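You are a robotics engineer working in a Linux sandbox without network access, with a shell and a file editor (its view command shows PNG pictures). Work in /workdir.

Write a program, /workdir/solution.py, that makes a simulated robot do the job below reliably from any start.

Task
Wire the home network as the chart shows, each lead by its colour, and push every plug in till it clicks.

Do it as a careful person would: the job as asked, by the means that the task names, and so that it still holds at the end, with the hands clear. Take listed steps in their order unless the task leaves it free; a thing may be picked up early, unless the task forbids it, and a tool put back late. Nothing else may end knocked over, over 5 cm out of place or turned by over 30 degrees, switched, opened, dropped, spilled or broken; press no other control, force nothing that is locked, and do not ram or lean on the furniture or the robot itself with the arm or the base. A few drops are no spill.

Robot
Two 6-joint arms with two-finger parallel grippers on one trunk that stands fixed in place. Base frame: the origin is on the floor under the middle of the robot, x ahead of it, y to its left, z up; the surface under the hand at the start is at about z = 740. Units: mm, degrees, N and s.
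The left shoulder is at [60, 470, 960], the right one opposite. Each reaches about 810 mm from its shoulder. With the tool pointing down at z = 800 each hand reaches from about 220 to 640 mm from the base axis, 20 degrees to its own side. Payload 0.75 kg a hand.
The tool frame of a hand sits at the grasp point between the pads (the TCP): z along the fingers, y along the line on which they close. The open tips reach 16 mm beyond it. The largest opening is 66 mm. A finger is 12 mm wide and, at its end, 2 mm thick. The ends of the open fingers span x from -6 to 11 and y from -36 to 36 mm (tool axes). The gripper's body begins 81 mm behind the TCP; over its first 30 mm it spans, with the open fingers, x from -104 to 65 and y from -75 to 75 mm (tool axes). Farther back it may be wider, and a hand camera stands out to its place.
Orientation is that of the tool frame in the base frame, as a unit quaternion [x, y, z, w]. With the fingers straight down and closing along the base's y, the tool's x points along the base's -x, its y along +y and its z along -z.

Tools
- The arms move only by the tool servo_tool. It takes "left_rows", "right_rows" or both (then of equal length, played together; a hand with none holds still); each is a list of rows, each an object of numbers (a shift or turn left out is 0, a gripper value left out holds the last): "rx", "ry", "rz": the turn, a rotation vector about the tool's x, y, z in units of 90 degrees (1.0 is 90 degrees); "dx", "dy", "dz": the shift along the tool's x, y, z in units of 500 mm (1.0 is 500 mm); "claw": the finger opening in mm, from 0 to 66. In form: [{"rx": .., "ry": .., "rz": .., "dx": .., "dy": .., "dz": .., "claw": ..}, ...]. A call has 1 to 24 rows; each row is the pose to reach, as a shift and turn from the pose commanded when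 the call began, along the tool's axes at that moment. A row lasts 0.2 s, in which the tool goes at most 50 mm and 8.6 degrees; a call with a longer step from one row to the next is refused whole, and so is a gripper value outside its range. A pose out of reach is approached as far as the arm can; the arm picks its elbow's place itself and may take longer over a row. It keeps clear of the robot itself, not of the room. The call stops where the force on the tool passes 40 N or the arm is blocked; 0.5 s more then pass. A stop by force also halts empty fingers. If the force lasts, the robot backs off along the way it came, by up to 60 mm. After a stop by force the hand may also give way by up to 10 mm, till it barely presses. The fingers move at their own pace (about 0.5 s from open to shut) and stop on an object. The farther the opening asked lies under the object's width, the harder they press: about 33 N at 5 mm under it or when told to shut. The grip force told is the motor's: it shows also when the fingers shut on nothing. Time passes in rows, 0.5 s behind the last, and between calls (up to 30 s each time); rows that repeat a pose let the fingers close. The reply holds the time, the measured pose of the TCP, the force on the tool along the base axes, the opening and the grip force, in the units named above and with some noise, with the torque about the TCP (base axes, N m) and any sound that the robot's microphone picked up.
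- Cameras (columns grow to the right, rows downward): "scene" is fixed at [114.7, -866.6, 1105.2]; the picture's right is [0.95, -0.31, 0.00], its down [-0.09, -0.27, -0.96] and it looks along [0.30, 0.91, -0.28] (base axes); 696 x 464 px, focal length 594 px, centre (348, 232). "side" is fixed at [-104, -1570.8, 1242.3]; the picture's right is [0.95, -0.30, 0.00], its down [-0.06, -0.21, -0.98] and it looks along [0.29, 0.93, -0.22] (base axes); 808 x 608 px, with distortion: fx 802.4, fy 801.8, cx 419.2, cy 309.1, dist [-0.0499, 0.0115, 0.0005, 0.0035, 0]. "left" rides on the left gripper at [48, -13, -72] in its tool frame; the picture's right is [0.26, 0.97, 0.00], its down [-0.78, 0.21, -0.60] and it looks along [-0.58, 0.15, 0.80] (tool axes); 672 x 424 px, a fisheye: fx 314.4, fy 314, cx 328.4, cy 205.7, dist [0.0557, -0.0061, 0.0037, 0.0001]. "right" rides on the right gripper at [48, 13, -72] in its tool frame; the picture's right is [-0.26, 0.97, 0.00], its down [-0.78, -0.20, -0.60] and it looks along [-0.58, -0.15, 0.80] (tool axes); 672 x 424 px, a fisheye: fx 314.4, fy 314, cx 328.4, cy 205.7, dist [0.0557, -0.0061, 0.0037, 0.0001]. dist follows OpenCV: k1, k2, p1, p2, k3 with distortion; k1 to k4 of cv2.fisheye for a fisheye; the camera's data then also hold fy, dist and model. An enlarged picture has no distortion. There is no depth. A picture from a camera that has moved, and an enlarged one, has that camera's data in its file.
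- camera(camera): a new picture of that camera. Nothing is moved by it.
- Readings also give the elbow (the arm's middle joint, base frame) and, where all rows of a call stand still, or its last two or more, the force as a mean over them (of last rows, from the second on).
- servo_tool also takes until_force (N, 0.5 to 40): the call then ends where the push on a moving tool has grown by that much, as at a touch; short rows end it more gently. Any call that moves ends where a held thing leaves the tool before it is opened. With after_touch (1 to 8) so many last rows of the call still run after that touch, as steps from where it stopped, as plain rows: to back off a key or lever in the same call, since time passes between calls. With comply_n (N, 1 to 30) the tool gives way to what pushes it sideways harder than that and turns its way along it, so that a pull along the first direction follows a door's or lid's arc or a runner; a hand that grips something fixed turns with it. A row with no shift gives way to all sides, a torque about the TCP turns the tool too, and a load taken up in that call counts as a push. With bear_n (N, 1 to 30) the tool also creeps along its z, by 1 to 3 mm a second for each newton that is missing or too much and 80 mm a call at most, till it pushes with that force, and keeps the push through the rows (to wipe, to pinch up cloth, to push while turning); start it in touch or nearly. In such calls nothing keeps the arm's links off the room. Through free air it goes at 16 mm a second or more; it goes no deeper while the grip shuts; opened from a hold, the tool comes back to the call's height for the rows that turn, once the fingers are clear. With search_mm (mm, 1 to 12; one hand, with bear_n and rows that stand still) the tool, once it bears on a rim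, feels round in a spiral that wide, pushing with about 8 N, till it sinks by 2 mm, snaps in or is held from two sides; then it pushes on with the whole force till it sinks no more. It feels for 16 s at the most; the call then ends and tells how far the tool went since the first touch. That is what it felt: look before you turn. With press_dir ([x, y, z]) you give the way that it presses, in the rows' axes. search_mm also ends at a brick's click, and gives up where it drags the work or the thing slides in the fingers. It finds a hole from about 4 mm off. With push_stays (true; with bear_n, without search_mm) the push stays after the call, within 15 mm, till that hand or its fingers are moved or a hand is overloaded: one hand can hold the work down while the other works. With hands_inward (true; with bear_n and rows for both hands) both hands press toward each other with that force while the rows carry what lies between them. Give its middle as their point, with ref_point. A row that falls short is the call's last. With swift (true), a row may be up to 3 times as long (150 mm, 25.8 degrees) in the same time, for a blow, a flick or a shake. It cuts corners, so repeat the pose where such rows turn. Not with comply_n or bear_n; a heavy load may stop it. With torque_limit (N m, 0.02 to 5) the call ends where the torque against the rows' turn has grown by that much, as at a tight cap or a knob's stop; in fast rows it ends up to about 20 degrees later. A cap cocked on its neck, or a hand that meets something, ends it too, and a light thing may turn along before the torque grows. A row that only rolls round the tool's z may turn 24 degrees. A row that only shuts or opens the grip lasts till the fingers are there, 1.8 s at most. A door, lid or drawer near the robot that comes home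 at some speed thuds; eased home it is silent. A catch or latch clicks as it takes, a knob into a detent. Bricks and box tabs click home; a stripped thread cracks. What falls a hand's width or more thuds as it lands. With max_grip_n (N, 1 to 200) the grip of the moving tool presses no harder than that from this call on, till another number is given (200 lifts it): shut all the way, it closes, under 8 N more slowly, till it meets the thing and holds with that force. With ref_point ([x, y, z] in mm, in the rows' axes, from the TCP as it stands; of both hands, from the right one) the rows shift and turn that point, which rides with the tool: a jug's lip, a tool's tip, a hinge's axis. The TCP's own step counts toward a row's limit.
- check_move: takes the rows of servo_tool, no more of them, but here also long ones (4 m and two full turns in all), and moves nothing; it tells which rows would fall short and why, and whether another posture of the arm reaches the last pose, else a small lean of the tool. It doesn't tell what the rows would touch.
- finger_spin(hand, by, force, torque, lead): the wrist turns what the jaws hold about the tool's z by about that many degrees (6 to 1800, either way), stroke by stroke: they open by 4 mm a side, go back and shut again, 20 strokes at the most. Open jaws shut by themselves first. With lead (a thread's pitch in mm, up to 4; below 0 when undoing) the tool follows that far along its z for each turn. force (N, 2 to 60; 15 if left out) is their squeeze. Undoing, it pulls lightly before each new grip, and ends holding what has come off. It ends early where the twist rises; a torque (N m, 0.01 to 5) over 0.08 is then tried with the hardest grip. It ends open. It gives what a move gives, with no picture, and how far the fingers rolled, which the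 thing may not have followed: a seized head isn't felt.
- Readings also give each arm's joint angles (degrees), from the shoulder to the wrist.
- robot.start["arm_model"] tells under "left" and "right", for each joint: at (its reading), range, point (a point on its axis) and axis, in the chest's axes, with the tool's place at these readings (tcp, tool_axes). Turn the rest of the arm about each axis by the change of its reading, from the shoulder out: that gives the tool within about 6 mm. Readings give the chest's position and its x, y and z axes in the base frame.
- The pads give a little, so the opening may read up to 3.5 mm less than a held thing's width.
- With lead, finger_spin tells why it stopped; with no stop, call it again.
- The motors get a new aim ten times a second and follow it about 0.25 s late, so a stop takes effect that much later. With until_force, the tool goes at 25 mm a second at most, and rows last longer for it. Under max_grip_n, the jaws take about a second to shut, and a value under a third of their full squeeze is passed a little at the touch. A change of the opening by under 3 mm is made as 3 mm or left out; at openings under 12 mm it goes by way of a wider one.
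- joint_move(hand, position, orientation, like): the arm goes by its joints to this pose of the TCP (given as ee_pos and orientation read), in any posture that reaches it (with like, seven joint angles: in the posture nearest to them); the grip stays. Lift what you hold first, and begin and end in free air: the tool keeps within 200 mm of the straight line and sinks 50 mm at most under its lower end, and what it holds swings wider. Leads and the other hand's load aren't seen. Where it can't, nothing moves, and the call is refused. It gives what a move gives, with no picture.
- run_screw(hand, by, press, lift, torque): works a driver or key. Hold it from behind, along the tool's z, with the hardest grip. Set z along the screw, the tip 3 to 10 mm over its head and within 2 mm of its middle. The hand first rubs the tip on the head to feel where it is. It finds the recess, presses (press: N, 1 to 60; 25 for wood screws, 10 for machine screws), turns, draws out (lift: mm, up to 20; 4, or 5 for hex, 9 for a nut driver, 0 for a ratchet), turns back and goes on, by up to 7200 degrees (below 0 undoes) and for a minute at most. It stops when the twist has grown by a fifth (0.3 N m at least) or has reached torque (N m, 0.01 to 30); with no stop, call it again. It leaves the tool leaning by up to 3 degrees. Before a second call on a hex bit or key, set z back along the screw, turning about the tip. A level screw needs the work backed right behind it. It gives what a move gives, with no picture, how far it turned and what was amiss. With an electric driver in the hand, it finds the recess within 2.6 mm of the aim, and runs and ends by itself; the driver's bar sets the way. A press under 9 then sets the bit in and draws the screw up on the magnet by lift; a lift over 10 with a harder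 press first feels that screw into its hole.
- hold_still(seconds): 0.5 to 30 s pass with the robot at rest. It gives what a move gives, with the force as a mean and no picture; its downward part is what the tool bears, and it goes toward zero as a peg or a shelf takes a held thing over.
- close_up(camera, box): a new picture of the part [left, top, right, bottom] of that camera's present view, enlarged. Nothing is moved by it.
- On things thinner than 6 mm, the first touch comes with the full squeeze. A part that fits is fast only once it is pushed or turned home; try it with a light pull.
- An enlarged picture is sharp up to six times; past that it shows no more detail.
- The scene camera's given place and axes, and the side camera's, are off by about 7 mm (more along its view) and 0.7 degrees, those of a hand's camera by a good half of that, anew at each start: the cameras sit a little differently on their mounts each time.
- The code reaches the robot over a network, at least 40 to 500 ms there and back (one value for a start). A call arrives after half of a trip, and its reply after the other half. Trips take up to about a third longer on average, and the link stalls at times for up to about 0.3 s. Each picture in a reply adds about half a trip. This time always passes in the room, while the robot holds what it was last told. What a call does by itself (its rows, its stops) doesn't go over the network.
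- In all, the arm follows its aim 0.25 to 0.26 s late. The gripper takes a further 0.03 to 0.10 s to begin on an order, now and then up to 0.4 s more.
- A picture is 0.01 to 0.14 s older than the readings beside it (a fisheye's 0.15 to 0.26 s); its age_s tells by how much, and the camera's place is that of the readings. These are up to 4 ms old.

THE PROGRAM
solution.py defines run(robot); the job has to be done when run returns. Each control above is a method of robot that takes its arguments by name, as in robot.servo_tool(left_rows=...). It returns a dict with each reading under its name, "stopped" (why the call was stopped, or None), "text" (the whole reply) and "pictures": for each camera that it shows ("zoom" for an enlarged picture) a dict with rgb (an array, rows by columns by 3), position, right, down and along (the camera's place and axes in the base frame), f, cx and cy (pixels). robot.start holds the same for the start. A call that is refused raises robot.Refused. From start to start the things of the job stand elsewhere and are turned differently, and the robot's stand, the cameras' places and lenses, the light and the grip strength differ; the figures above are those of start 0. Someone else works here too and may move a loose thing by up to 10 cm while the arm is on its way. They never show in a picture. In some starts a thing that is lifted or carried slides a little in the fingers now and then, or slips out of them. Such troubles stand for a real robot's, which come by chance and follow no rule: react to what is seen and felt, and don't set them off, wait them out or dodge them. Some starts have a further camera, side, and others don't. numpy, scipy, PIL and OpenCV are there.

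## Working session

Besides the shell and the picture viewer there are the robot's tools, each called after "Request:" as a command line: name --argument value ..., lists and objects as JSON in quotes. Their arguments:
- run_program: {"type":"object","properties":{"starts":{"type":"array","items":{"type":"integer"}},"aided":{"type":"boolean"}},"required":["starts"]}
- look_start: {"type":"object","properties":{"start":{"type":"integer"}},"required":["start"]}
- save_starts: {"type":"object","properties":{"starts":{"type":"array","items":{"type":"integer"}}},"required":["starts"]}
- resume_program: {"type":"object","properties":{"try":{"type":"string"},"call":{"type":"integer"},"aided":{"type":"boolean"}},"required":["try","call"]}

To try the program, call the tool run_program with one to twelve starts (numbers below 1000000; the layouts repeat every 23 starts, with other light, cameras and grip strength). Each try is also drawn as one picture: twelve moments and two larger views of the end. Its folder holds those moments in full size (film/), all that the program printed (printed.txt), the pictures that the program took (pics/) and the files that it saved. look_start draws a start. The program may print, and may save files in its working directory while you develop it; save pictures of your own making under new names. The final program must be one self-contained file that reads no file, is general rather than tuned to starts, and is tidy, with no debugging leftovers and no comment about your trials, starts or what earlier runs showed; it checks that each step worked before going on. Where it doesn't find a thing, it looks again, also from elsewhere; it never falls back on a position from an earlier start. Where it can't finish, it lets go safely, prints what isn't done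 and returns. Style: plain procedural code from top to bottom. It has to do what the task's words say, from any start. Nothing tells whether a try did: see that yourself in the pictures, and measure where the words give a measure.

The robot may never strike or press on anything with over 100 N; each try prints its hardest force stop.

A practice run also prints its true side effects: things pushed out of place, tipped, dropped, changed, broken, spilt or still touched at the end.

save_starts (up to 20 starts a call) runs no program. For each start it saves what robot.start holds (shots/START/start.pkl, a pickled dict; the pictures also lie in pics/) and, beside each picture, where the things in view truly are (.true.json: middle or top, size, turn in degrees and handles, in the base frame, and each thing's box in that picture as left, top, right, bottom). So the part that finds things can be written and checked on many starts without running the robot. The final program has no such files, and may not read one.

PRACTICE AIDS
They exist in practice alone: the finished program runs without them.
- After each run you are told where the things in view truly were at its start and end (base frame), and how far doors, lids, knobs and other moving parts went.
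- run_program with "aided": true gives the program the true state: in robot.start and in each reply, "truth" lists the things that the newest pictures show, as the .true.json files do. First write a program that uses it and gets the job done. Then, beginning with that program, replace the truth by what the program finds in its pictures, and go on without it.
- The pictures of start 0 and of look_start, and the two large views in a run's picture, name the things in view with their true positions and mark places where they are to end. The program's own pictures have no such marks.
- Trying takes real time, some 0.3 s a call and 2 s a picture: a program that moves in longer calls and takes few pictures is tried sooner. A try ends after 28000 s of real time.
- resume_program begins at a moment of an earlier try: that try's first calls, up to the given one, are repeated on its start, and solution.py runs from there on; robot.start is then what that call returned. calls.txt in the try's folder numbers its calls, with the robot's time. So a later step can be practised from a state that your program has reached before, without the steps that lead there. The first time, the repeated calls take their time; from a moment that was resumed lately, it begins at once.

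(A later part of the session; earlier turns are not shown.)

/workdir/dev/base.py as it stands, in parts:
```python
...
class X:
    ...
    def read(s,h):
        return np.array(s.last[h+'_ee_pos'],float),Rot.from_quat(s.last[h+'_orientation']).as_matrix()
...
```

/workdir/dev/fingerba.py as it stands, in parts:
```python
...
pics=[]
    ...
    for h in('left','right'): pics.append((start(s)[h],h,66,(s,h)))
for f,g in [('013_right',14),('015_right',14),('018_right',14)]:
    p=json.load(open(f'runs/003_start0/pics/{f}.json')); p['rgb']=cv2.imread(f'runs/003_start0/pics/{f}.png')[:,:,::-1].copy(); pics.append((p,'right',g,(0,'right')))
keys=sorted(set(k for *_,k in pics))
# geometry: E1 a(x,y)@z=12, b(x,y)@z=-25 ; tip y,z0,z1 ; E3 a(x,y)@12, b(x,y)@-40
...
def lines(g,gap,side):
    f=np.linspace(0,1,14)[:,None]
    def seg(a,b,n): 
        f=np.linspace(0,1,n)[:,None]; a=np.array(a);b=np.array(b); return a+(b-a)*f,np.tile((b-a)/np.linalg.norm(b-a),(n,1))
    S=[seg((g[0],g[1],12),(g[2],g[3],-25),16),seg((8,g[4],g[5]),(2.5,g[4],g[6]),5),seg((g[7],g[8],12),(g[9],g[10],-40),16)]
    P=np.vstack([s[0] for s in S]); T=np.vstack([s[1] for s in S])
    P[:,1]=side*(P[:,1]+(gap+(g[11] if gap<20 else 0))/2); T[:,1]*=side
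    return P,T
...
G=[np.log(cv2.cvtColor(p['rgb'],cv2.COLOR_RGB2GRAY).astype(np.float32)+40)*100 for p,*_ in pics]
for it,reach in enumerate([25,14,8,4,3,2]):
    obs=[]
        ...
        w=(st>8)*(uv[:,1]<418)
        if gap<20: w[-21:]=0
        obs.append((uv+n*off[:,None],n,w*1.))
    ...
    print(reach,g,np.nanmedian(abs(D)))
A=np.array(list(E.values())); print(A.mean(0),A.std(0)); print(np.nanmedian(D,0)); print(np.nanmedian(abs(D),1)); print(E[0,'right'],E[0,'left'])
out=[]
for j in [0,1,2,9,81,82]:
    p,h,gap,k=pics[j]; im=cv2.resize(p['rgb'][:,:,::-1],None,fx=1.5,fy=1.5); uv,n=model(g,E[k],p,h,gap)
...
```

Request:
run_program --starts '[1,3,6,11,16,20]' --aided true

```text
start 1: the program ran to its end; ended at 76 s after 57 calls; force stops 0; side effects: none; picture: runs/005_start1/film.png
truly, at the start (base frame, mm): yellow lead middle [351.0, 83.0, 744.0]; yellow plug middle [475.0, 102.0, 747.0], turned -106.0 degrees; yellow plug middle [442.0, -3.0, 747.0], turned -108.0 degrees; blue lead middle [283.0, -386.0, 743.0]; blue plug middle [379.0, -307.0, 747.0], turned -76.0 degrees; blue plug middle [405.0, -414.0, 747.0], turned -76.0 degrees; green lead middle [288.0, 104.0, 743.0]; green plug middle [399.0, 161.0, 747.0], turned -89.0 degrees; green plug middle [401.0, 51.0, 747.0], turned -90.0 degrees; red lead middle [313.0, -176.0, 743.0]; red plug middle [435.0, -148.0, 747.0], turned -103.0 degrees; red plug middle [410.0, -255.0, 747.0], turned -103.0 degrees; white lead middle [410.0, 309.0, 748.0]; white plug middle [467.0, 251.0, 747.0], turned -90.0 degrees
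truly, at the end (base frame, mm): yellow lead middle [351.0, 83.0, 744.0]; yellow plug middle [475.0, 102.0, 747.0], turned -106.0 degrees; yellow plug middle [442.0, -3.0, 747.0], turned -108.0 degrees; blue lead middle [283.0, -386.0, 743.0]; blue plug middle [379.0, -307.0, 747.0], turned -76.0 degrees; blue plug middle [405.0, -414.0, 747.0], turned -76.0 degrees; green lead middle [288.0, 104.0, 743.0]; green plug middle [399.0, 161.0, 747.0], turned -89.0 degrees; green plug middle [401.0, 51.0, 747.0], turned -90.0 degrees; red lead middle [313.0, -176.0, 743.0]; red plug middle [435.0, -148.0, 747.0], turned -103.0 degrees; red plug middle [410.0, -255.0, 747.0], turned -103.0 degrees; white lead middle [410.0, 309.0, 748.0]; white plug middle [467.0, 251.0, 747.0], turned -90.0 degrees
20. -300.  830.] err [-2.3 -1.1  1.7] [ 0.6   0.27 -0.12] F [-2.3, -1.4, 0.8] gap 65.9 0.0 None 22.9 []
move right [ 420. -180.  830.] err [-1.1 -1.6  1.9] [ 0.25  0.2  -0.23] F [-1.5, -0.8, 1.0] gap 65.9 0.0 None 25.8 []
move right [400. -40. 820.] err [-1.3  2.2  2.3] [0.03 0.27 0.25] F [-0.7, -2.4, 0.4] gap 65.9 0.1 None 28.3 []
move right [ 470. -100.  810.] err [-2.4 -1.9 -7.4] [-0.68  0.99 -0.49] F [0.8, 2.7, -1.7] gap 65.9 0.0 None 30.7 []
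move right [ 480. -220.  810.] err [-1.5  0.1 -7. ] [-0.18  0.81 -0.18] F [3.5, 1.9, -1.9] gap 65.9 0.1 None 33.4 []
move right [ 380. -200.  800.] err [-0.1  0.8 -3.4] [-0.25  0.45  0.05] F [0.8, 1.7, -1.8] gap 65.9 0.1 None 35.7 []
move right [ 330. -250.  950.] err [-3.5 -1.4 -7.3] [-0.57  0.69  0.11] F [0.7, 1.1, -2.2] gap 65.9 0.0 None 38.3 []
move right [ 330. -330. 1000.] err [ 1.1  1.7 -3.6] [0.11 0.34 0.  ] F [1.6, 1.3, -0.1] gap 65.9 0.0 None 40.2 []
move left [330. 200. 900.] err [-1.2  2.   1.2] [-0.11  0.34  0.11] F [-1.6, 1.5, 0.5] gap 66.0 0.1 None 42.9 []
move left [330. 200. 900.] err [0.2 0.5 1.3] [-0.57 -0.11  0.  ] F [-0.7, -0.3, -0.1] gap 45.0 0.1 None 45.0 []
move left [330. 200. 900.] err [-0.3  1.4  1.4] [-0.34  0.23  0.  ] F [-1.9, 1.6, 0.2] gap 27.9 0.1 None 47.2 []
move left [330. 200. 900.] err [0.  1.4 1.5] [-0.23  0.11  0.11] F [-0.6, 1.1, 0.4] gap 15.0 0.1 None 49.3 []
move left [330. 200. 920.] err [ 0.4 -0.6 -2. ] [-0.04  0.3   0.23] F [1.4, -2.3, -0.4] gap 66.0 0.0 None 51.7 []
move left [340.  60. 900.] err [-0.6  2.2  0.4] [ 0.22 -0.02  0.06] F [-0.8, 1.8, -0.4] gap 66.0 0.1 None 54.2 []
move left [340. 330. 900.] err [-1.1 -1.6 -0.8] [-0.03  0.09  0.11] F [1.6, -1.4, -1.3] gap 66.0 0.2 None 57.8 []
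move left [420. 300. 830.] err [-0.8  1.8  1.7] [-0.8   0.12  0.04] F [-1.2, 1.0, 1.9] gap 66.0 0.1 None 60.1 []
move left [420. 180. 830.] err [-1.1  1.6  1.6] [-0.16 -0.08  0.15] F [-1.2, 1.5, 1.1] gap 66.0 0.0 None 63.0 []
move left [400.  40. 820.] err [-0.6  0.8  3.1] [ 0.01  0.12 -0.36] F [-1.5, 3.2, 1.6] gap 66.0 0.1 None 65.5 []
move left [470. 100. 810.] err [ 2.3  0.2 -1.2] [-0.23  0.38  0.28] F [0.6, -0.9, -0.1] gap 66.0 0.0 None 67.9 []
move left [480. 220. 810.] err [-2.7 -0.7 -5.3] [-0.03  0.56  0.11] F [1.8, -1.9, -2.9] gap 66.0 0.1 None 70.5 []
move left [380. 200. 800.] err [ 0.9 -0.4 -4.5] [-0.08  0.34 -0.14] F [1.3, -1.1, -1.8] gap 66.0 0.0 None 72.8 []
move left [330. 250. 950.] err [-3.7  0.3 -6. ] [ 0.34  0.69 -0.11] F [0.1, 0.0, -1.9] gap 66.0 0.0 None 75.4 []

start 3: the program ran to its end; ended at 70 s after 57 calls; force stops 0; side effects: none; picture: runs/005_start3/film.png
truly, at the start (base frame, mm): yellow lead middle [305.0, 39.0, 743.0]; yellow plug middle [428.0, 62.0, 747.0], turned -106.0 degrees; yellow plug middle [399.0, -44.0, 747.0], turned -106.0 degrees; blue lead middle [283.0, -154.0, 743.0]; blue plug middle [400.0, -182.0, 747.0], turned -129.0 degrees; blue plug middle [356.0, -247.0, 747.0], turned -114.0 degrees; green lead middle [347.0, 200.0, 743.0]; green plug middle [469.0, 230.0, 747.0], turned -102.0 degrees; green plug middle [445.0, 122.0, 747.0], turned -102.0 degrees; red lead middle [332.0, -165.0, 744.0]; red plug middle [434.0, -93.0, 747.0], turned -81.0 degrees; red plug middle [453.0, -207.0, 747.0], turned -84.0 degrees; white lead middle [400.0, 350.0, 748.0]; white plug middle [436.0, 278.0, 747.0], turned -83.0 degrees
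truly, at the end (base frame, mm): yellow lead middle [305.0, 39.0, 743.0]; yellow plug middle [428.0, 62.0, 747.0], turned -106.0 degrees; yellow plug middle [399.0, -44.0, 747.0], turned -106.0 degrees; blue lead middle [283.0, -154.0, 743.0]; blue plug middle [400.0, -182.0, 747.0], turned -129.0 degrees; blue plug middle [356.0, -247.0, 747.0], turned -114.0 degrees; green lead middle [347.0, 200.0, 743.0]; green plug middle [469.0, 230.0, 747.0], turned -102.0 degrees; green plug middle [445.0, 122.0, 747.0], turned -102.0 degrees; red lead middle [332.0, -165.0, 744.0]; red plug middle [434.0, -93.0, 747.0], turned -81.0 degrees; red plug middle [453.0, -207.0, 747.0], turned -84.0 degrees; white lead middle [400.0, 350.0, 748.0]; white plug middle [436.0, 278.0, 747.0], turned -83.0 degrees
 []
move right [ 420. -300.  830.] err [-2.4  1.1 -0.4] [ 0.48  0.4  -0.05] F [-1.7, -1.0, 0.7] gap 65.8 0.0 None 21.0 []
move right [ 420. -180.  830.] err [-1.6 -1.1  0.8] [ 0.16  0.29 -0.36] F [-1.4, -1.7, 0.7] gap 65.8 0.1 None 23.7 []
move right [400. -40. 820.] err [-1.3  0.1  2.4] [-0.23  0.12  0.28] F [-1.2, -3.2, 0.9] gap 65.8 0.0 None 26.1 []
move right [ 470. -100.  810.] err [-0.6  0.7 -2.4] [-0.27  0.38 -0.59] F [1.0, 1.1, -1.2] gap 65.8 0.1 None 28.2 []
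move right [ 480. -220.  810.] err [-1.1  0.7 -7. ] [-0.22  0.7  -0.43] F [2.2, 2.4, -2.1] gap 65.8 0.1 None 30.6 []
move right [ 380. -200.  800.] err [ 0.4  2.2 -2.9] [ 0.25  0.57 -0.05] F [1.5, 3.2, -2.4] gap 65.8 0.0 None 32.8 []
move right [ 330. -250.  950.] err [-2.  -0.8 -5.4] [-0.46  1.15 -0.11] F [0.1, 0.2, -2.0] gap 65.8 0.1 None 35.1 []
move right [ 330. -330. 1000.] err [ 1.7  1.6 -1.4] [ 0.34  0.46 -0.11] F [1.7, 1.0, 0.7] gap 65.8 0.0 None 37.0 []
move left [330. 200. 900.] err [-3.8  1.9  0.8] [ 0.    0.46 -0.11] F [-1.9, 1.9, -0.7] gap 66.1 0.0 None 39.6 []
move left [330. 200. 900.] err [-2.7  1.6  0.2] [0.11 0.34 0.  ] F [-1.6, 1.5, 0.9] gap 45.1 0.0 None 41.5 []
move left [330. 200. 900.] err [-2.3  1.1  0.3] [0.   0.23 0.  ] F [0.3, 0.7, -0.2] gap 28.0 0.0 None 43.5 []
move left [330. 200. 900.] err [-1.9  1.1  0.5] [0.   0.11 0.  ] F [-1.0, 1.9, 0.6] gap 15.0 0.0 None 45.5 []
move left [330. 200. 920.] err [ 0.7 -0.3 -2.7] [0.34 0.66 0.06] F [2.0, -1.8, -0.5] gap 65.8 0.1 None 47.6 []
move left [340.  60. 900.] err [0.8 2.6 2.8] [ 0.11 -0.13  0.03] F [-1.6, 3.4, 0.3] gap 65.8 0.0 None 50.0 []
move left [340. 330. 900.] err [ 0.9 -1.5  0.3] [-0.03 -0.02  0.11] F [2.3, -1.7, -1.2] gap 65.8 0.1 None 53.1 []
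move left [420. 300. 830.] err [-2.4  0.9 -0.3] [-0.54  0.39  0.27] F [-2.0, 1.7, 0.6] gap 65.8 0.2 None 55.3 []
move left [420. 180. 830.] err [-1.5  2.5  0.5] [ 0.2  -0.14  0.14] F [-1.8, 1.1, 0.7] gap 65.8 0.1 None 58.1 []
move left [400.  40. 820.] err [0.1 1.7 1.9] [ 0.08  0.12 -0.22] F [-1.5, 2.9, 1.4] gap 65.8 0.1 None 60.4 []
move left [470. 100. 810.] err [ 1.2  0.5 -1.5] [0.02 0.38 0.62] F [1.8, -2.5, -0.8] gap 65.8 0.0 None 62.6 []
move left [480. 220. 810.] err [-1.1 -0.4 -5.8] [0.51 0.56 0.28] F [2.8, -2.0, -1.5] gap 65.8 0.1 None 65.0 []
move left [380. 200. 800.] err [ 1.7 -0.9 -4. ] [0.11 0.2  0.03] F [2.2, -2.2, -2.1] gap 65.8 0.1 None 67.1 []
move left [330. 250. 950.] err [-1.9  0.6 -6.6] [ 0.57  0.8  -0.11] F [0.2, 0.0, -2.2] gap 65.8 0.1 None 69.5 []

start 6: the program ran to its end; ended at 93 s after 57 calls; force stops 0; side effects: none; picture: runs/005_start6/film.png
truly, at the start (base frame, mm): yellow lead middle [308.0, 54.0, 743.0]; yellow plug middle [426.0, 97.0, 747.0], turned -96.0 degrees; yellow plug middle [414.0, -12.0, 747.0], turned -96.0 degrees; blue lead middle [342.0, -219.0, 743.0]; blue plug middle [470.0, -224.0, 747.0], turned -116.0 degrees; blue plug middle [415.0, -319.0, 747.0], turned -119.0 degrees; green lead middle [341.0, 283.0, 743.0]; green plug middle [464.0, 306.0, 747.0], turned -106.0 degrees; green plug middle [435.0, 200.0, 747.0], turned -106.0 degrees; red lead middle [342.0, -94.0, 743.0]; red plug middle [462.0, -64.0, 747.0], turned -101.0 degrees; red plug middle [442.0, -172.0, 747.0], turned -105.0 degrees; white lead middle [396.0, 433.0, 748.0]; white plug middle [426.0, 380.0, 747.0], turned -83.0 degrees
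truly, at the end (base frame, mm): yellow lead middle [308.0, 54.0, 743.0]; yellow plug middle [426.0, 97.0, 747.0], turned -96.0 degrees; yellow plug middle [414.0, -12.0, 747.0], turned -96.0 degrees; blue lead middle [342.0, -219.0, 743.0]; blue plug middle [470.0, -224.0, 747.0], turned -116.0 degrees; blue plug middle [415.0, -319.0, 747.0], turned -119.0 degrees; green lead middle [341.0, 283.0, 743.0]; green plug middle [464.0, 306.0, 747.0], turned -106.0 degrees; green plug middle [435.0, 200.0, 747.0], turned -106.0 degrees; red lead middle [342.0, -94.0, 743.0]; red plug middle [462.0, -64.0, 747.0], turned -101.0 degrees; red plug middle [442.0, -172.0, 747.0], turned -105.0 degrees; white lead middle [396.0, 433.0, 748.0]; white plug middle [426.0, 380.0, 747.0], turned -83.0 degrees
.6 []
move right [ 420. -300.  830.] err [-1.7  0.8  1.6] [ 0.86  0.11 -0.26] F [-1.0, -2.0, 1.2] gap 65.9 0.1 None 26.6 []
move right [ 420. -180.  830.] err [ 0.6 -1.4  3.8] [ 0.48 -0.24 -0.31] F [-1.3, -1.1, 1.4] gap 65.9 0.0 None 30.2 []
move right [400. -40. 820.] err [ 0.6 -0.5  3.1] [ 0.18 -0.13  0.19] F [-1.0, -2.2, 0.5] gap 65.9 0.1 None 33.4 []
move right [ 470. -100.  810.] err [-0.8 -1.8 -5.9] [-0.27  0.59 -0.59] F [2.1, 2.8, -0.9] gap 65.9 0.1 None 36.4 []
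move right [ 480. -220.  810.] err [ 0.   0.9 -6.5] [-0.18  0.56 -0.18] F [2.7, 1.5, -2.5] gap 65.9 0.1 None 39.6 []
move right [ 380. -200.  800.] err [ 0.1  2.6 -4.2] [-0.14  0.34  0.08] F [1.8, 1.3, -2.2] gap 65.9 0.1 None 42.5 []
move right [ 330. -250.  950.] err [-1.2  1.2 -5. ] [0.   0.57 0.  ] F [-0.1, -0.2, -1.5] gap 65.9 0.1 None 45.8 []
move right [ 330. -330. 1000.] err [ 1.   2.  -2.1] [0.46 0.11 0.11] F [1.8, 0.7, -0.4] gap 65.9 0.0 None 47.9 []
move left [330. 200. 900.] err [-0.5  4.  -0.1] [ 0.23 -0.23  0.23] F [-2.6, 1.9, -0.1] gap 65.9 0.1 None 50.8 []
move left [330. 200. 900.] err [0.7 3.2 0. ] [ 0.46 -0.34  0.34] F [-0.8, 0.6, 0.8] gap 45.1 0.1 None 54.0 []
move left [330. 200. 900.] err [0.9 2.9 0. ] [ 0.34 -0.46 -0.11] F [-0.2, 0.8, 0.3] gap 28.2 0.1 None 56.8 []
move left [330. 200. 900.] err [1.1 2.4 0. ] [ 0.23 -0.46 -0.11] F [-0.9, 0.0, 0.2] gap 15.0 0.1 None 59.7 []
move left [330. 200. 920.] err [ 2.8  1.4 -3.5] [ 0.66 -0.04  0.23] F [1.0, -2.3, 0.1] gap 65.9 0.0 None 62.7 []
move left [340.  60. 900.] err [2.2 2.8 0.3] [ 0.52 -0.13  0.26] F [-0.5, 2.7, 0.5] gap 65.9 0.2 None 65.9 []
move left [340. 330. 900.] err [ 1.2 -0.4  0.9] [ 0.5  -0.16 -0.1 ] F [1.6, -2.0, 0.9] gap 65.9 0.1 None 70.0 []
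move left [420. 300. 830.] err [0.7 3.7 2. ] [-0.08 -0.37  0.36] F [-1.3, 0.6, 1.4] gap 65.9 0.2 None 72.9 []
move left [420. 180. 830.] err [0.5 3.8 2.7] [ 0.51 -0.53  0.51] F [-1.8, 1.1, 0.3] gap 65.9 0.0 None 76.6 []
move left [400.  40. 820.] err [ 1.3  1.2 -0.8] [ 0.51 -0.39 -0.06] F [-1.5, 3.3, 0.4] gap 65.9 0.1 None 79.7 []
move left [470. 100. 810.] err [ 1.4  1.5 -6.2] [0.74 0.12 0.64] F [1.0, -2.7, 0.4] gap 65.9 0.0 None 82.7 []
move left [480. 220. 810.] err [ 0.6  1.8 -6.5] [0.83 0.45 0.02] F [2.0, -1.2, -3.1] gap 65.9 0.0 None 85.8 []
move left [380. 200. 800.] err [ 2.7  1.3 -4.4] [ 0.89 -0.13  0.24] F [2.2, -2.1, -1.7] gap 65.9 0.1 None 88.8 []
move left [330. 250. 950.] err [ 0.2  1.2 -5.1] [ 1.03  0.46 -0.34] F [0.8, -0.1, -1.4] gap 65.9 0.1 None 92.1 []

start 11: the program ran to its end; ended at 68 s after 57 calls; force stops 0; side effects: none; picture: runs/005_start11/film.png
truly, at the start (base frame, mm): yellow lead middle [346.0, 72.0, 743.0]; yellow plug middle [434.0, 154.0, 747.0], turned -78.0 degrees; yellow plug middle [477.0, 47.0, 747.0], turned -77.0 degrees; blue lead middle [312.0, -270.0, 743.0]; blue plug middle [398.0, -179.0, 747.0], turned -69.0 degrees; blue plug middle [437.0, -282.0, 747.0], turned -69.0 degrees; green lead middle [322.0, 172.0, 744.0]; green plug middle [444.0, 216.0, 747.0], turned -92.0 degrees; green plug middle [423.0, 101.0, 748.0], turned -98.0 degrees; red lead middle [261.0, 31.0, 744.0]; red plug middle [381.0, 72.0, 748.0], turned -97.0 degrees; red plug middle [364.0, -37.0, 747.0], turned -94.0 degrees; white lead middle [404.0, 448.0, 748.0]; white plug middle [448.0, 368.0, 747.0], turned -92.0 degrees
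truly, at the end (base frame, mm): yellow lead middle [346.0, 72.0, 743.0]; yellow plug middle [434.0, 154.0, 747.0], turned -78.0 degrees; yellow plug middle [477.0, 47.0, 747.0], turned -77.0 degrees; blue lead middle [312.0, -270.0, 743.0]; blue plug middle [398.0, -179.0, 747.0], turned -69.0 degrees; blue plug middle [437.0, -282.0, 747.0], turned -69.0 degrees; green lead middle [322.0, 172.0, 744.0]; green plug middle [444.0, 216.0, 747.0], turned -92.0 degrees; green plug middle [423.0, 101.0, 748.0], turned -98.0 degrees; red lead middle [261.0, 31.0, 744.0]; red plug middle [381.0, 72.0, 748.0], turned -97.0 degrees; red plug middle [364.0, -37.0, 747.0], turned -94.0 degrees; white lead middle [404.0, 448.0, 748.0]; white plug middle [448.0, 368.0, 747.0], turned -92.0 degrees
.0 None 17.6 []
move right [ 420. -300.  830.] err [-0.9  2.   0.8] [ 0.94  0.1  -0.12] F [-1.5, -1.2, 0.9] gap 66.1 0.0 None 19.7 []
move right [ 420. -180.  830.] err [-1.  -1.2  2.8] [ 0.37 -0.04 -0.08] F [-1.4, -2.3, 1.7] gap 66.1 0.1 None 22.4 []
move right [400. -40. 820.] err [-0.3  0.7  1.5] [0.17 0.01 0.55] F [-1.1, -3.1, 0.7] gap 66.1 0.1 None 24.8 []
move right [ 470. -100.  810.] err [-0.1 -0.8 -5.5] [-0.03  0.59 -0.25] F [1.3, 1.8, -1.1] gap 66.1 0.0 None 26.9 []
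move right [ 480. -220.  810.] err [-1.6  1.8 -8.1] [ 0.21  0.56 -0.29] F [2.7, 2.2, -1.8] gap 66.1 0.0 None 29.2 []
move right [ 380. -200.  800.] err [ 1.2  2.5 -6.2] [0.05 0.34 0.25] F [1.2, 2.6, -1.8] gap 66.1 0.0 None 31.4 []
move right [ 330. -250.  950.] err [-3.6  0.6 -6.3] [0.   0.57 0.  ] F [0.5, 0.4, -2.1] gap 66.1 0.1 None 33.7 []
move right [ 330. -330. 1000.] err [ 0.9  1.3 -2.3] [ 0.69  0.11 -0.11] F [1.1, 0.7, 0.3] gap 66.1 0.0 None 35.5 []
move left [330. 200. 900.] err [0.1 1.9 0.4] [0.23 0.   0.  ] F [-1.2, 0.9, -0.1] gap 66.1 0.0 None 38.1 []
move left [330. 200. 900.] err [0.4 1.6 0.5] [ 0.23 -0.11  0.  ] F [-1.3, 1.3, 0.1] gap 45.1 0.1 None 40.0 []
move left [330. 200. 900.] err [0.6 1.5 0.5] [ 0.11 -0.11  0.  ] F [-0.6, 0.7, 0.0] gap 28.0 0.1 None 41.9 []
move left [330. 200. 900.] err [0.5 1.4 0.8] [ 0.11 -0.11  0.  ] F [-0.6, 0.1, 0.5] gap 15.1 0.0 None 44.1 []
move left [330. 200. 920.] err [ 1.9  0.3 -3. ] [0.45 0.3  0.08] F [2.3, -2.5, -0.1] gap 66.1 0.0 None 46.2 []
move left [340.  60. 900.] err [ 1.8  2.9 -0.2] [ 0.47 -0.13  0.01] F [-1.6, 3.8, -0.6] gap 66.1 0.1 None 48.5 []
move left [340. 330. 900.] err [ 4.1  0.1 -1.5] [ 0.27 -0.02  0.31] F [0.6, -0.8, -0.1] gap 66.1 0.1 None 51.7 []
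move left [420. 300. 830.] err [0.2 0.9 1.5] [-0.23 -0.14 -0.03] F [-1.3, 1.6, 0.4] gap 66.1 0.1 None 53.8 []
move left [420. 180. 830.] err [0.7 3.6 1. ] [0.46 0.07 0.22] F [-1.4, 1.9, 0.2] gap 66.1 0.1 None 56.5 []
move left [400.  40. 820.] err [ 1.1 -0.3  1. ] [ 0.33 -0.13 -0.24] F [-1.8, 2.5, -0.2] gap 66.1 0.1 None 58.9 []
move left [470. 100. 810.] err [ 3.3  1.8 -5.7] [0.71 0.27 0.38] F [2.1, -2.2, -1.8] gap 66.1 0.0 None 61.0 []
move left [480. 220. 810.] err [ 1.7  0.  -7.8] [0.66 0.56 0.21] F [1.6, -2.5, -2.9] gap 66.1 0.1 None 63.3 []
move left [380. 200. 800.] err [ 2.   0.9 -3.5] [ 0.39  0.34 -0.13] F [2.6, -2.1, -2.4] gap 66.1 0.0 None 65.5 []
move left [330. 250. 950.] err [-1.1  0.  -5.5] [ 0.69  0.57 -0.11] F [-1.0, 0.3, -1.5] gap 66.1 0.1 None 67.8 []

start 16: the program ran to its end; ended at 71 s after 57 calls; force stops 0; side effects: none; picture: runs/005_start16/film.png
truly, at the start (base frame, mm): yellow lead middle [316.0, -143.0, 743.0]; yellow plug middle [404.0, -53.0, 747.0], turned -70.0 degrees; yellow plug middle [441.0, -156.0, 747.0], turned -70.0 degrees; blue lead middle [344.0, -477.0, 743.0]; blue plug middle [433.0, -388.0, 747.0], turned -71.0 degrees; blue plug middle [469.0, -492.0, 747.0], turned -71.0 degrees; green lead middle [358.0, -37.0, 744.0]; green plug middle [476.0, 4.0, 747.0], turned -97.0 degrees; green plug middle [464.0, -105.0, 747.0], turned -97.0 degrees; red lead middle [320.0, -270.0, 743.0]; red plug middle [423.0, -199.0, 747.0], turned -82.0 degrees; red plug middle [439.0, -308.0, 747.0], turned -82.0 degrees; white lead middle [398.0, 290.0, 748.0]; white plug middle [430.0, 233.0, 747.0], turned -94.0 degrees
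truly, at the end (base frame, mm): yellow lead middle [316.0, -143.0, 743.0]; yellow plug middle [404.0, -53.0, 747.0], turned -70.0 degrees; yellow plug middle [441.0, -156.0, 747.0], turned -70.0 degrees; blue lead middle [344.0, -477.0, 743.0]; blue plug middle [433.0, -388.0, 747.0], turned -71.0 degrees; blue plug middle [469.0, -492.0, 747.0], turned -71.0 degrees; green lead middle [358.0, -37.0, 744.0]; green plug middle [476.0, 4.0, 747.0], turned -97.0 degrees; green plug middle [464.0, -105.0, 747.0], turned -97.0 degrees; red lead middle [320.0, -270.0, 743.0]; red plug middle [423.0, -199.0, 747.0], turned -82.0 degrees; red plug middle [439.0, -308.0, 747.0], turned -82.0 degrees; white lead middle [398.0, 290.0, 748.0]; white plug middle [430.0, 233.0, 747.0], turned -94.0 degrees
ght [ 420. -300.  830.] err [-0.3  1.2 -0.9] [ 0.27 -0.15 -0.07] F [-2.6, -1.5, 1.0] gap 65.8 0.0 None 21.5 []
move right [ 420. -180.  830.] err [ 1.8 -2.1  1.4] [-0.21 -0.11 -0.52] F [-1.0, -0.9, 1.6] gap 65.8 0.1 None 24.3 []
move right [400. -40. 820.] err [-0.1 -1.1  1.2] [-0.48 -0.24  0.31] F [-1.7, -2.5, 1.0] gap 65.8 0.0 None 26.7 []
move right [ 470. -100.  810.] err [-0.4  0.2 -4.9] [-0.65  0.27 -0.24] F [2.1, 2.4, -0.8] gap 65.8 0.1 None 28.9 []
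move right [ 480. -220.  810.] err [-1.1  0.5 -7.2] [-0.55  0.56 -0.17] F [0.8, 2.9, -2.0] gap 65.8 0.1 None 31.4 []
move right [ 380. -200.  800.] err [-0.8  1.6 -3.6] [-0.55  0.34 -0.15] F [1.9, 1.7, -2.1] gap 65.8 0.0 None 33.6 []
move right [ 330. -250.  950.] err [-2.8  1.3 -4.8] [-0.46  0.46  0.11] F [1.1, 0.6, -1.0] gap 65.8 0.0 None 36.0 []
move right [ 330. -330. 1000.] err [ 2.4  2.2 -1.5] [0.11 0.23 0.11] F [1.9, 1.5, 0.5] gap 65.8 0.1 None 37.8 []
move left [330. 200. 900.] err [-1.5  1.9  1.6] [-0.23  0.46  0.11] F [-1.3, 2.6, 0.0] gap 66.0 0.1 None 40.4 []
move left [330. 200. 900.] err [-0.2  1.3  1.5] [-0.23  0.    0.11] F [0.4, 0.9, 0.1] gap 45.0 0.1 None 42.4 []
move left [330. 200. 900.] err [0.  1.1 1.6] [-0.23  0.    0.11] F [-0.2, 1.3, -0.7] gap 28.1 0.0 None 44.4 []
move left [330. 200. 900.] err [0.1 0.9 1.6] [-0.23  0.    0.11] F [-1.3, 0.8, 0.7] gap 15.1 0.1 None 46.4 []
move left [330. 200. 920.] err [ 0.8 -0.7 -2.7] [0.05 0.55 0.36] F [2.6, -2.7, -0.1] gap 65.8 0.2 None 48.6 []
move left [340.  60. 900.] err [-2.2  1.5  2.9] [-0.28 -0.02  0.16] F [-1.2, 2.9, -0.6] gap 65.8 0.0 None 51.0 []
move left [340. 330. 900.] err [-1.  -0.9 -0.7] [-0.45  0.2   0.35] F [1.9, -2.2, -1.4] gap 65.8 0.1 None 54.3 []
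move left [420. 300. 830.] err [-1.8 -1.5  1.8] [-0.89  0.22 -0.09] F [-1.3, 1.3, 1.2] gap 65.8 0.1 None 56.5 []
move left [420. 180. 830.] err [-2.   2.4  2.7] [-0.25 -0.02  0.49] F [-2.0, 1.2, 0.3] gap 65.8 0.2 None 59.3 []
move left [400.  40. 820.] err [-1.2 -0.6  3.1] [-0.32 -0.24 -0.12] F [-0.7, 3.5, 0.7] gap 65.8 0.1 None 61.8 []
move left [470. 100. 810.] err [-1.8  0.6 -4.6] [0.06 0.38 0.51] F [1.4, -2.4, -0.9] gap 65.8 0.0 None 64.0 []
move left [480. 220. 810.] err [-2.5 -2.  -7.1] [-0.07  0.56  0.22] F [2.4, -1.9, -1.4] gap 65.8 0.0 None 66.4 []
move left [380. 200. 800.] err [ 0.1 -1.1 -3.3] [-0.11  0.2  -0.03] F [2.4, -1.6, -2.5] gap 65.8 0.1 None 68.6 []
move left [330. 250. 950.] err [-3.5  0.5 -6. ] [0.34 0.69 0.11] F [-0.4, -0.2, -2.1] gap 65.8 0.0 None 71.0 []

start 20: the program ran to its end; ended at 78 s after 57 calls; force stops 0; side effects: none; picture: runs/005_start20/film.png
truly, at the start (base frame, mm): yellow lead middle [345.0, 90.0, 743.0]; yellow plug middle [462.0, 127.0, 747.0], turned -99.0 degrees; yellow plug middle [449.0, 17.0, 747.0], turned -99.0 degrees; blue lead middle [320.0, -376.0, 743.0]; blue plug middle [442.0, -350.0, 747.0], turned -104.0 degrees; blue plug middle [416.0, -457.0, 747.0], turned -104.0 degrees; green lead middle [354.0, 83.0, 746.0]; green plug middle [484.0, 66.0, 747.0], turned -123.0 degrees; green plug middle [409.0, -25.0, 748.0], turned -122.0 degrees; red lead middle [344.0, -170.0, 743.0]; red plug middle [431.0, -80.0, 747.0], turned -70.0 degrees; red plug middle [469.0, -183.0, 747.0], turned -70.0 degrees; white lead middle [408.0, 296.0, 748.0]; white plug middle [458.0, 222.0, 747.0], turned -88.0 degrees
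truly, at the end (base frame, mm): yellow lead middle [345.0, 90.0, 743.0]; yellow plug middle [462.0, 127.0, 747.0], turned -99.0 degrees; yellow plug middle [449.0, 17.0, 747.0], turned -99.0 degrees; blue lead middle [320.0, -376.0, 743.0]; blue plug middle [442.0, -350.0, 747.0], turned -104.0 degrees; blue plug middle [416.0, -457.0, 747.0], turned -104.0 degrees; green lead middle [354.0, 83.0, 746.0]; green plug middle [484.0, 66.0, 747.0], turned -123.0 degrees; green plug middle [409.0, -25.0, 748.0], turned -122.0 degrees; red lead middle [344.0, -170.0, 743.0]; red plug middle [431.0, -80.0, 747.0], turned -70.0 degrees; red plug middle [469.0, -183.0, 747.0], turned -70.0 degrees; white lead middle [408.0, 296.0, 748.0]; white plug middle [458.0, 222.0, 747.0], turned -88.0 degrees
420. -300.  830.] err [-1.3  1.1  0.1] [ 0.24  0.33 -0.11] F [-1.3, -1.0, 0.7] gap 66.0 0.0 None 23.1 []
move right [ 420. -180.  830.] err [-0.2 -1.9  2.3] [ 0.19 -0.07 -0.26] F [-0.9, -2.0, 1.4] gap 66.0 0.0 None 26.1 []
move right [400. -40. 820.] err [-1.3 -0.8  2.2] [-0.04 -0.13  0.11] F [-0.8, -2.7, 0.0] gap 66.0 0.1 None 28.8 []
move right [ 470. -100.  810.] err [-0.5 -1.  -4.4] [-0.06  0.23 -0.51] F [2.0, 2.2, -0.3] gap 66.0 0.0 None 31.2 []
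move right [ 480. -220.  810.] err [-1.3  0.  -8.2] [ 0.03  0.56 -0.47] F [2.4, 2.3, -1.9] gap 66.0 0.0 None 33.8 []
move right [ 380. -200.  800.] err [-0.1  1.3 -3.8] [-0.11  0.45 -0.03] F [0.6, 1.2, -2.2] gap 66.0 0.1 None 36.3 []
move right [ 330. -250.  950.] err [-2.3  0.  -4.2] [-0.46  0.46  0.34] F [-0.3, 0.7, -2.3] gap 66.0 0.1 None 38.9 []
move right [ 330. -330. 1000.] err [ 0.2  2.5 -1.4] [ 0.11  0.11 -0.34] F [2.3, 1.4, 0.2] gap 66.0 0.0 None 40.9 []
move left [330. 200. 900.] err [-1.3  2.   2.9] [ 0.11  0.23 -0.11] F [-2.3, 1.5, -0.3] gap 66.0 0.1 None 43.6 []
move left [330. 200. 900.] err [-0.1  0.9  3.1] [-0.34 -0.11 -0.11] F [-0.2, 0.4, 0.7] gap 45.0 0.0 None 45.8 []
move left [330. 200. 900.] err [-0.2  0.5  3.1] [-0.34 -0.11 -0.11] F [-0.5, 0.5, 0.4] gap 28.1 0.0 None 48.1 []
move left [330. 200. 900.] err [0.4 0.8 3.1] [-0.34 -0.23 -0.11] F [-0.4, 0.6, -0.6] gap 15.0 0.1 None 50.3 []
move left [330. 200. 920.] err [ 0.7 -0.4 -2. ] [0.   0.66 0.  ] F [3.0, -2.7, 0.0] gap 66.0 0.1 None 52.7 []
move left [340.  60. 900.] err [0.8 1.5 2.3] [-0.03 -0.02  0.11] F [-1.6, 2.8, 0.5] gap 66.0 0.2 None 55.4 []
move left [340. 330. 900.] err [ 0.  -2.5  1.6] [-0.39  0.09  0.13] F [3.0, -2.0, -0.7] gap 66.0 0.0 None 58.8 []
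move left [420. 300. 830.] err [-1.3 -0.2  2.7] [-0.41  0.05  0.05] F [-1.4, 1.7, 1.1] gap 66.0 0.0 None 61.3 []
move left [420. 180. 830.] err [-1.3  1.5  4.3] [-0.14 -0.19  0.05] F [-1.8, 2.4, 1.2] gap 66.0 0.0 None 64.3 []
move left [400.  40. 820.] err [-0.1  2.8  4.7] [-0.07  0.12 -0.15] F [-1.5, 3.4, 0.9] gap 66.0 0.0 None 67.0 []
move left [470. 100. 810.] err [ 1.5 -2.5  4.2] [-0.6   0.01  0.64] F [0.5, -1.5, 1.2] gap 66.0 0.0 None 69.4 []
move left [480. 220. 810.] err [ 0.2 -1.1 -6.2] [0.15 0.7  0.29] F [2.8, -1.9, -2.3] gap 66.0 0.1 None 72.0 []
move left [380. 200. 800.] err [ 1.4 -2.  -4.3] [-0.11  0.2  -0.03] F [1.3, -1.7, -2.4] gap 66.0 0.1 None 74.5 []
move left [330. 250. 950.] err [-1.7  1.1 -5. ] [ 0.23  0.92 -0.11] F [-0.2, -0.3, -2.9] gap 66.0 0.1 None 77.1 []
```

```bash
cd /workdir; python3 - <<'E'
s=open('dev/fingerba.py').read()
a=s.index("for f,g in [('013_right'"); b=s.index("keys=sorted")
s=s[:a]+"""for st in (1,3,6,11,16,20):
    for p in pickle.load(open(f'runs/005_start{st}/log.pkl','rb')):
        if p['tag']=='finger':
            gp=p['read'][p['cam']+'_finger_gap']; pics.append((p,p['cam'],gp,(st,p['cam'])))
"""+s[b:]
s=s.replace("(gap+(g[11] if gap<20 else 0))","gap").replace("if gap<20: w[-21:]=0","if gap<50: w[slice(-21,None) if h=='right' else slice(16,37)]=0")
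s=s.replace("seg((g[0],g[1],12),(g[2],g[3],-25),16),seg((8,g[4],g[5]),(2.5,g[4],g[6]),5),seg((g[7],g[8],12),(g[9],g[10],-40),16)","seg((g[0],g[1],11),(g[2],g[3],-25),16),seg((8.5,g[4],g[5]),(3.5,g[4],g[6]),5),seg((g[7],g[8],9),(g[9],g[10],-40),16)")
s=s.replace("[25,14,8,4,3,2]","[25,14,8,4,3,2,2,2,2]").replace("for j in [0,1,2,9,81,82]","for j in [80,83,86,87]").replace("print(np.nanmedian(abs(D),1))","print(np.nanmedian(abs(D),1)[80:])")
open('dev/fingerba.py','w').write(s)
E
time python3 dev/fingerba.py
```

```text
25 [ 10.24   3.43  17.79  17.88  -0.09  15.75  16.    -2.73   0.54 -18.33   4.53   0.  ] 0.2696603063698795
14 [  9.96   4.24  17.16  19.92  -0.04  16.05  16.1   -3.27   0.67 -20.71   5.42   0.  ] 0.12405012948091723
8 [  9.94   4.32  17.11  20.12  -0.02  16.09  16.12  -3.15   0.59 -20.97   5.55   0.  ] 0.10467791053542841
4 [ 10.16   4.29  17.31  20.13  -0.05  16.04  16.07  -2.9    0.58 -20.88   5.61   0.  ] 0.09716754617535894
3 [ 10.47   4.29  17.61  20.13  -0.05  16.04  16.06  -2.6    0.57 -20.62   5.62   0.  ] 0.09546687399749754
2 [ 11.72   4.41  18.85  20.24  -0.06  16.31  16.33  -1.5    0.6  -19.57   5.67   0.  ] 0.09237549550354646
2 [ 11.8    4.39  18.94  20.19  -0.07  16.2   16.22  -1.39   0.6  -19.44   5.66   0.  ] 0.09479614459734906
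2 [ 11.81   4.4   18.95  20.2   -0.07  16.22  16.24  -1.4    0.61 -19.45   5.66   0.  ] 0.09410770142875816
2 [ 11.81   4.39  18.94  20.2   -0.07  16.21  16.23  -1.4    0.61 -19.45   5.66   0.  ] 0.09494281006874716
[ 1.85  0.44  0.23 -0.01  0.03  0.05] [3.23 2.09 3.97 0.26 0.35 0.22]
[ 0.01 -0.02  0.03  0.02  0.03  0.01  0.    0.02  0.01 -0.01  0.02  0.02  0.01  0.01 -0.03 -0.01 -0.03  0.03 -0.02 -0.03 -0.03 -0.02 -0.01  0.    0.02  0.03  0.06  0.04  0.    0.04  0.    0.02  0.02
 -0.   -0.01 -0.01 -0.01  0.01 -0.   -0.02 -0.01 -0.02 -0.01  0.   -0.    0.   -0.01 -0.01  0.01 -0.02  0.01  0.01  0.01  0.02 -0.01  0.   -0.01 -0.01 -0.02 -0.02 -0.03 -0.03  0.    0.02  0.03 -0.
 -0.01  0.01 -0.01  0.02 -0.01  0.01 -0.01  0.02]
[0.09 0.08 0.15 0.18 0.1  0.11 0.11 0.18 0.08 0.08 0.09 0.1  0.11 0.1  0.07 0.11 0.12 0.1  0.14 0.13 0.13 0.08 0.19 0.12 0.12 0.08 0.08 0.14 0.11 0.11 0.12 0.18 0.1  0.09 0.11 0.16 0.07 0.07 0.1
 0.16 0.08 0.06 0.11 0.15 0.12 0.09 0.1  0.13]
[ 0.78  1.49  0.83 -0.33 -0.16  0.28] [ 1.68 -2.65  5.82  0.    0.63 -0.42]
real	0m50.852s
user	0m58.903s
sys	0m1.070s
```

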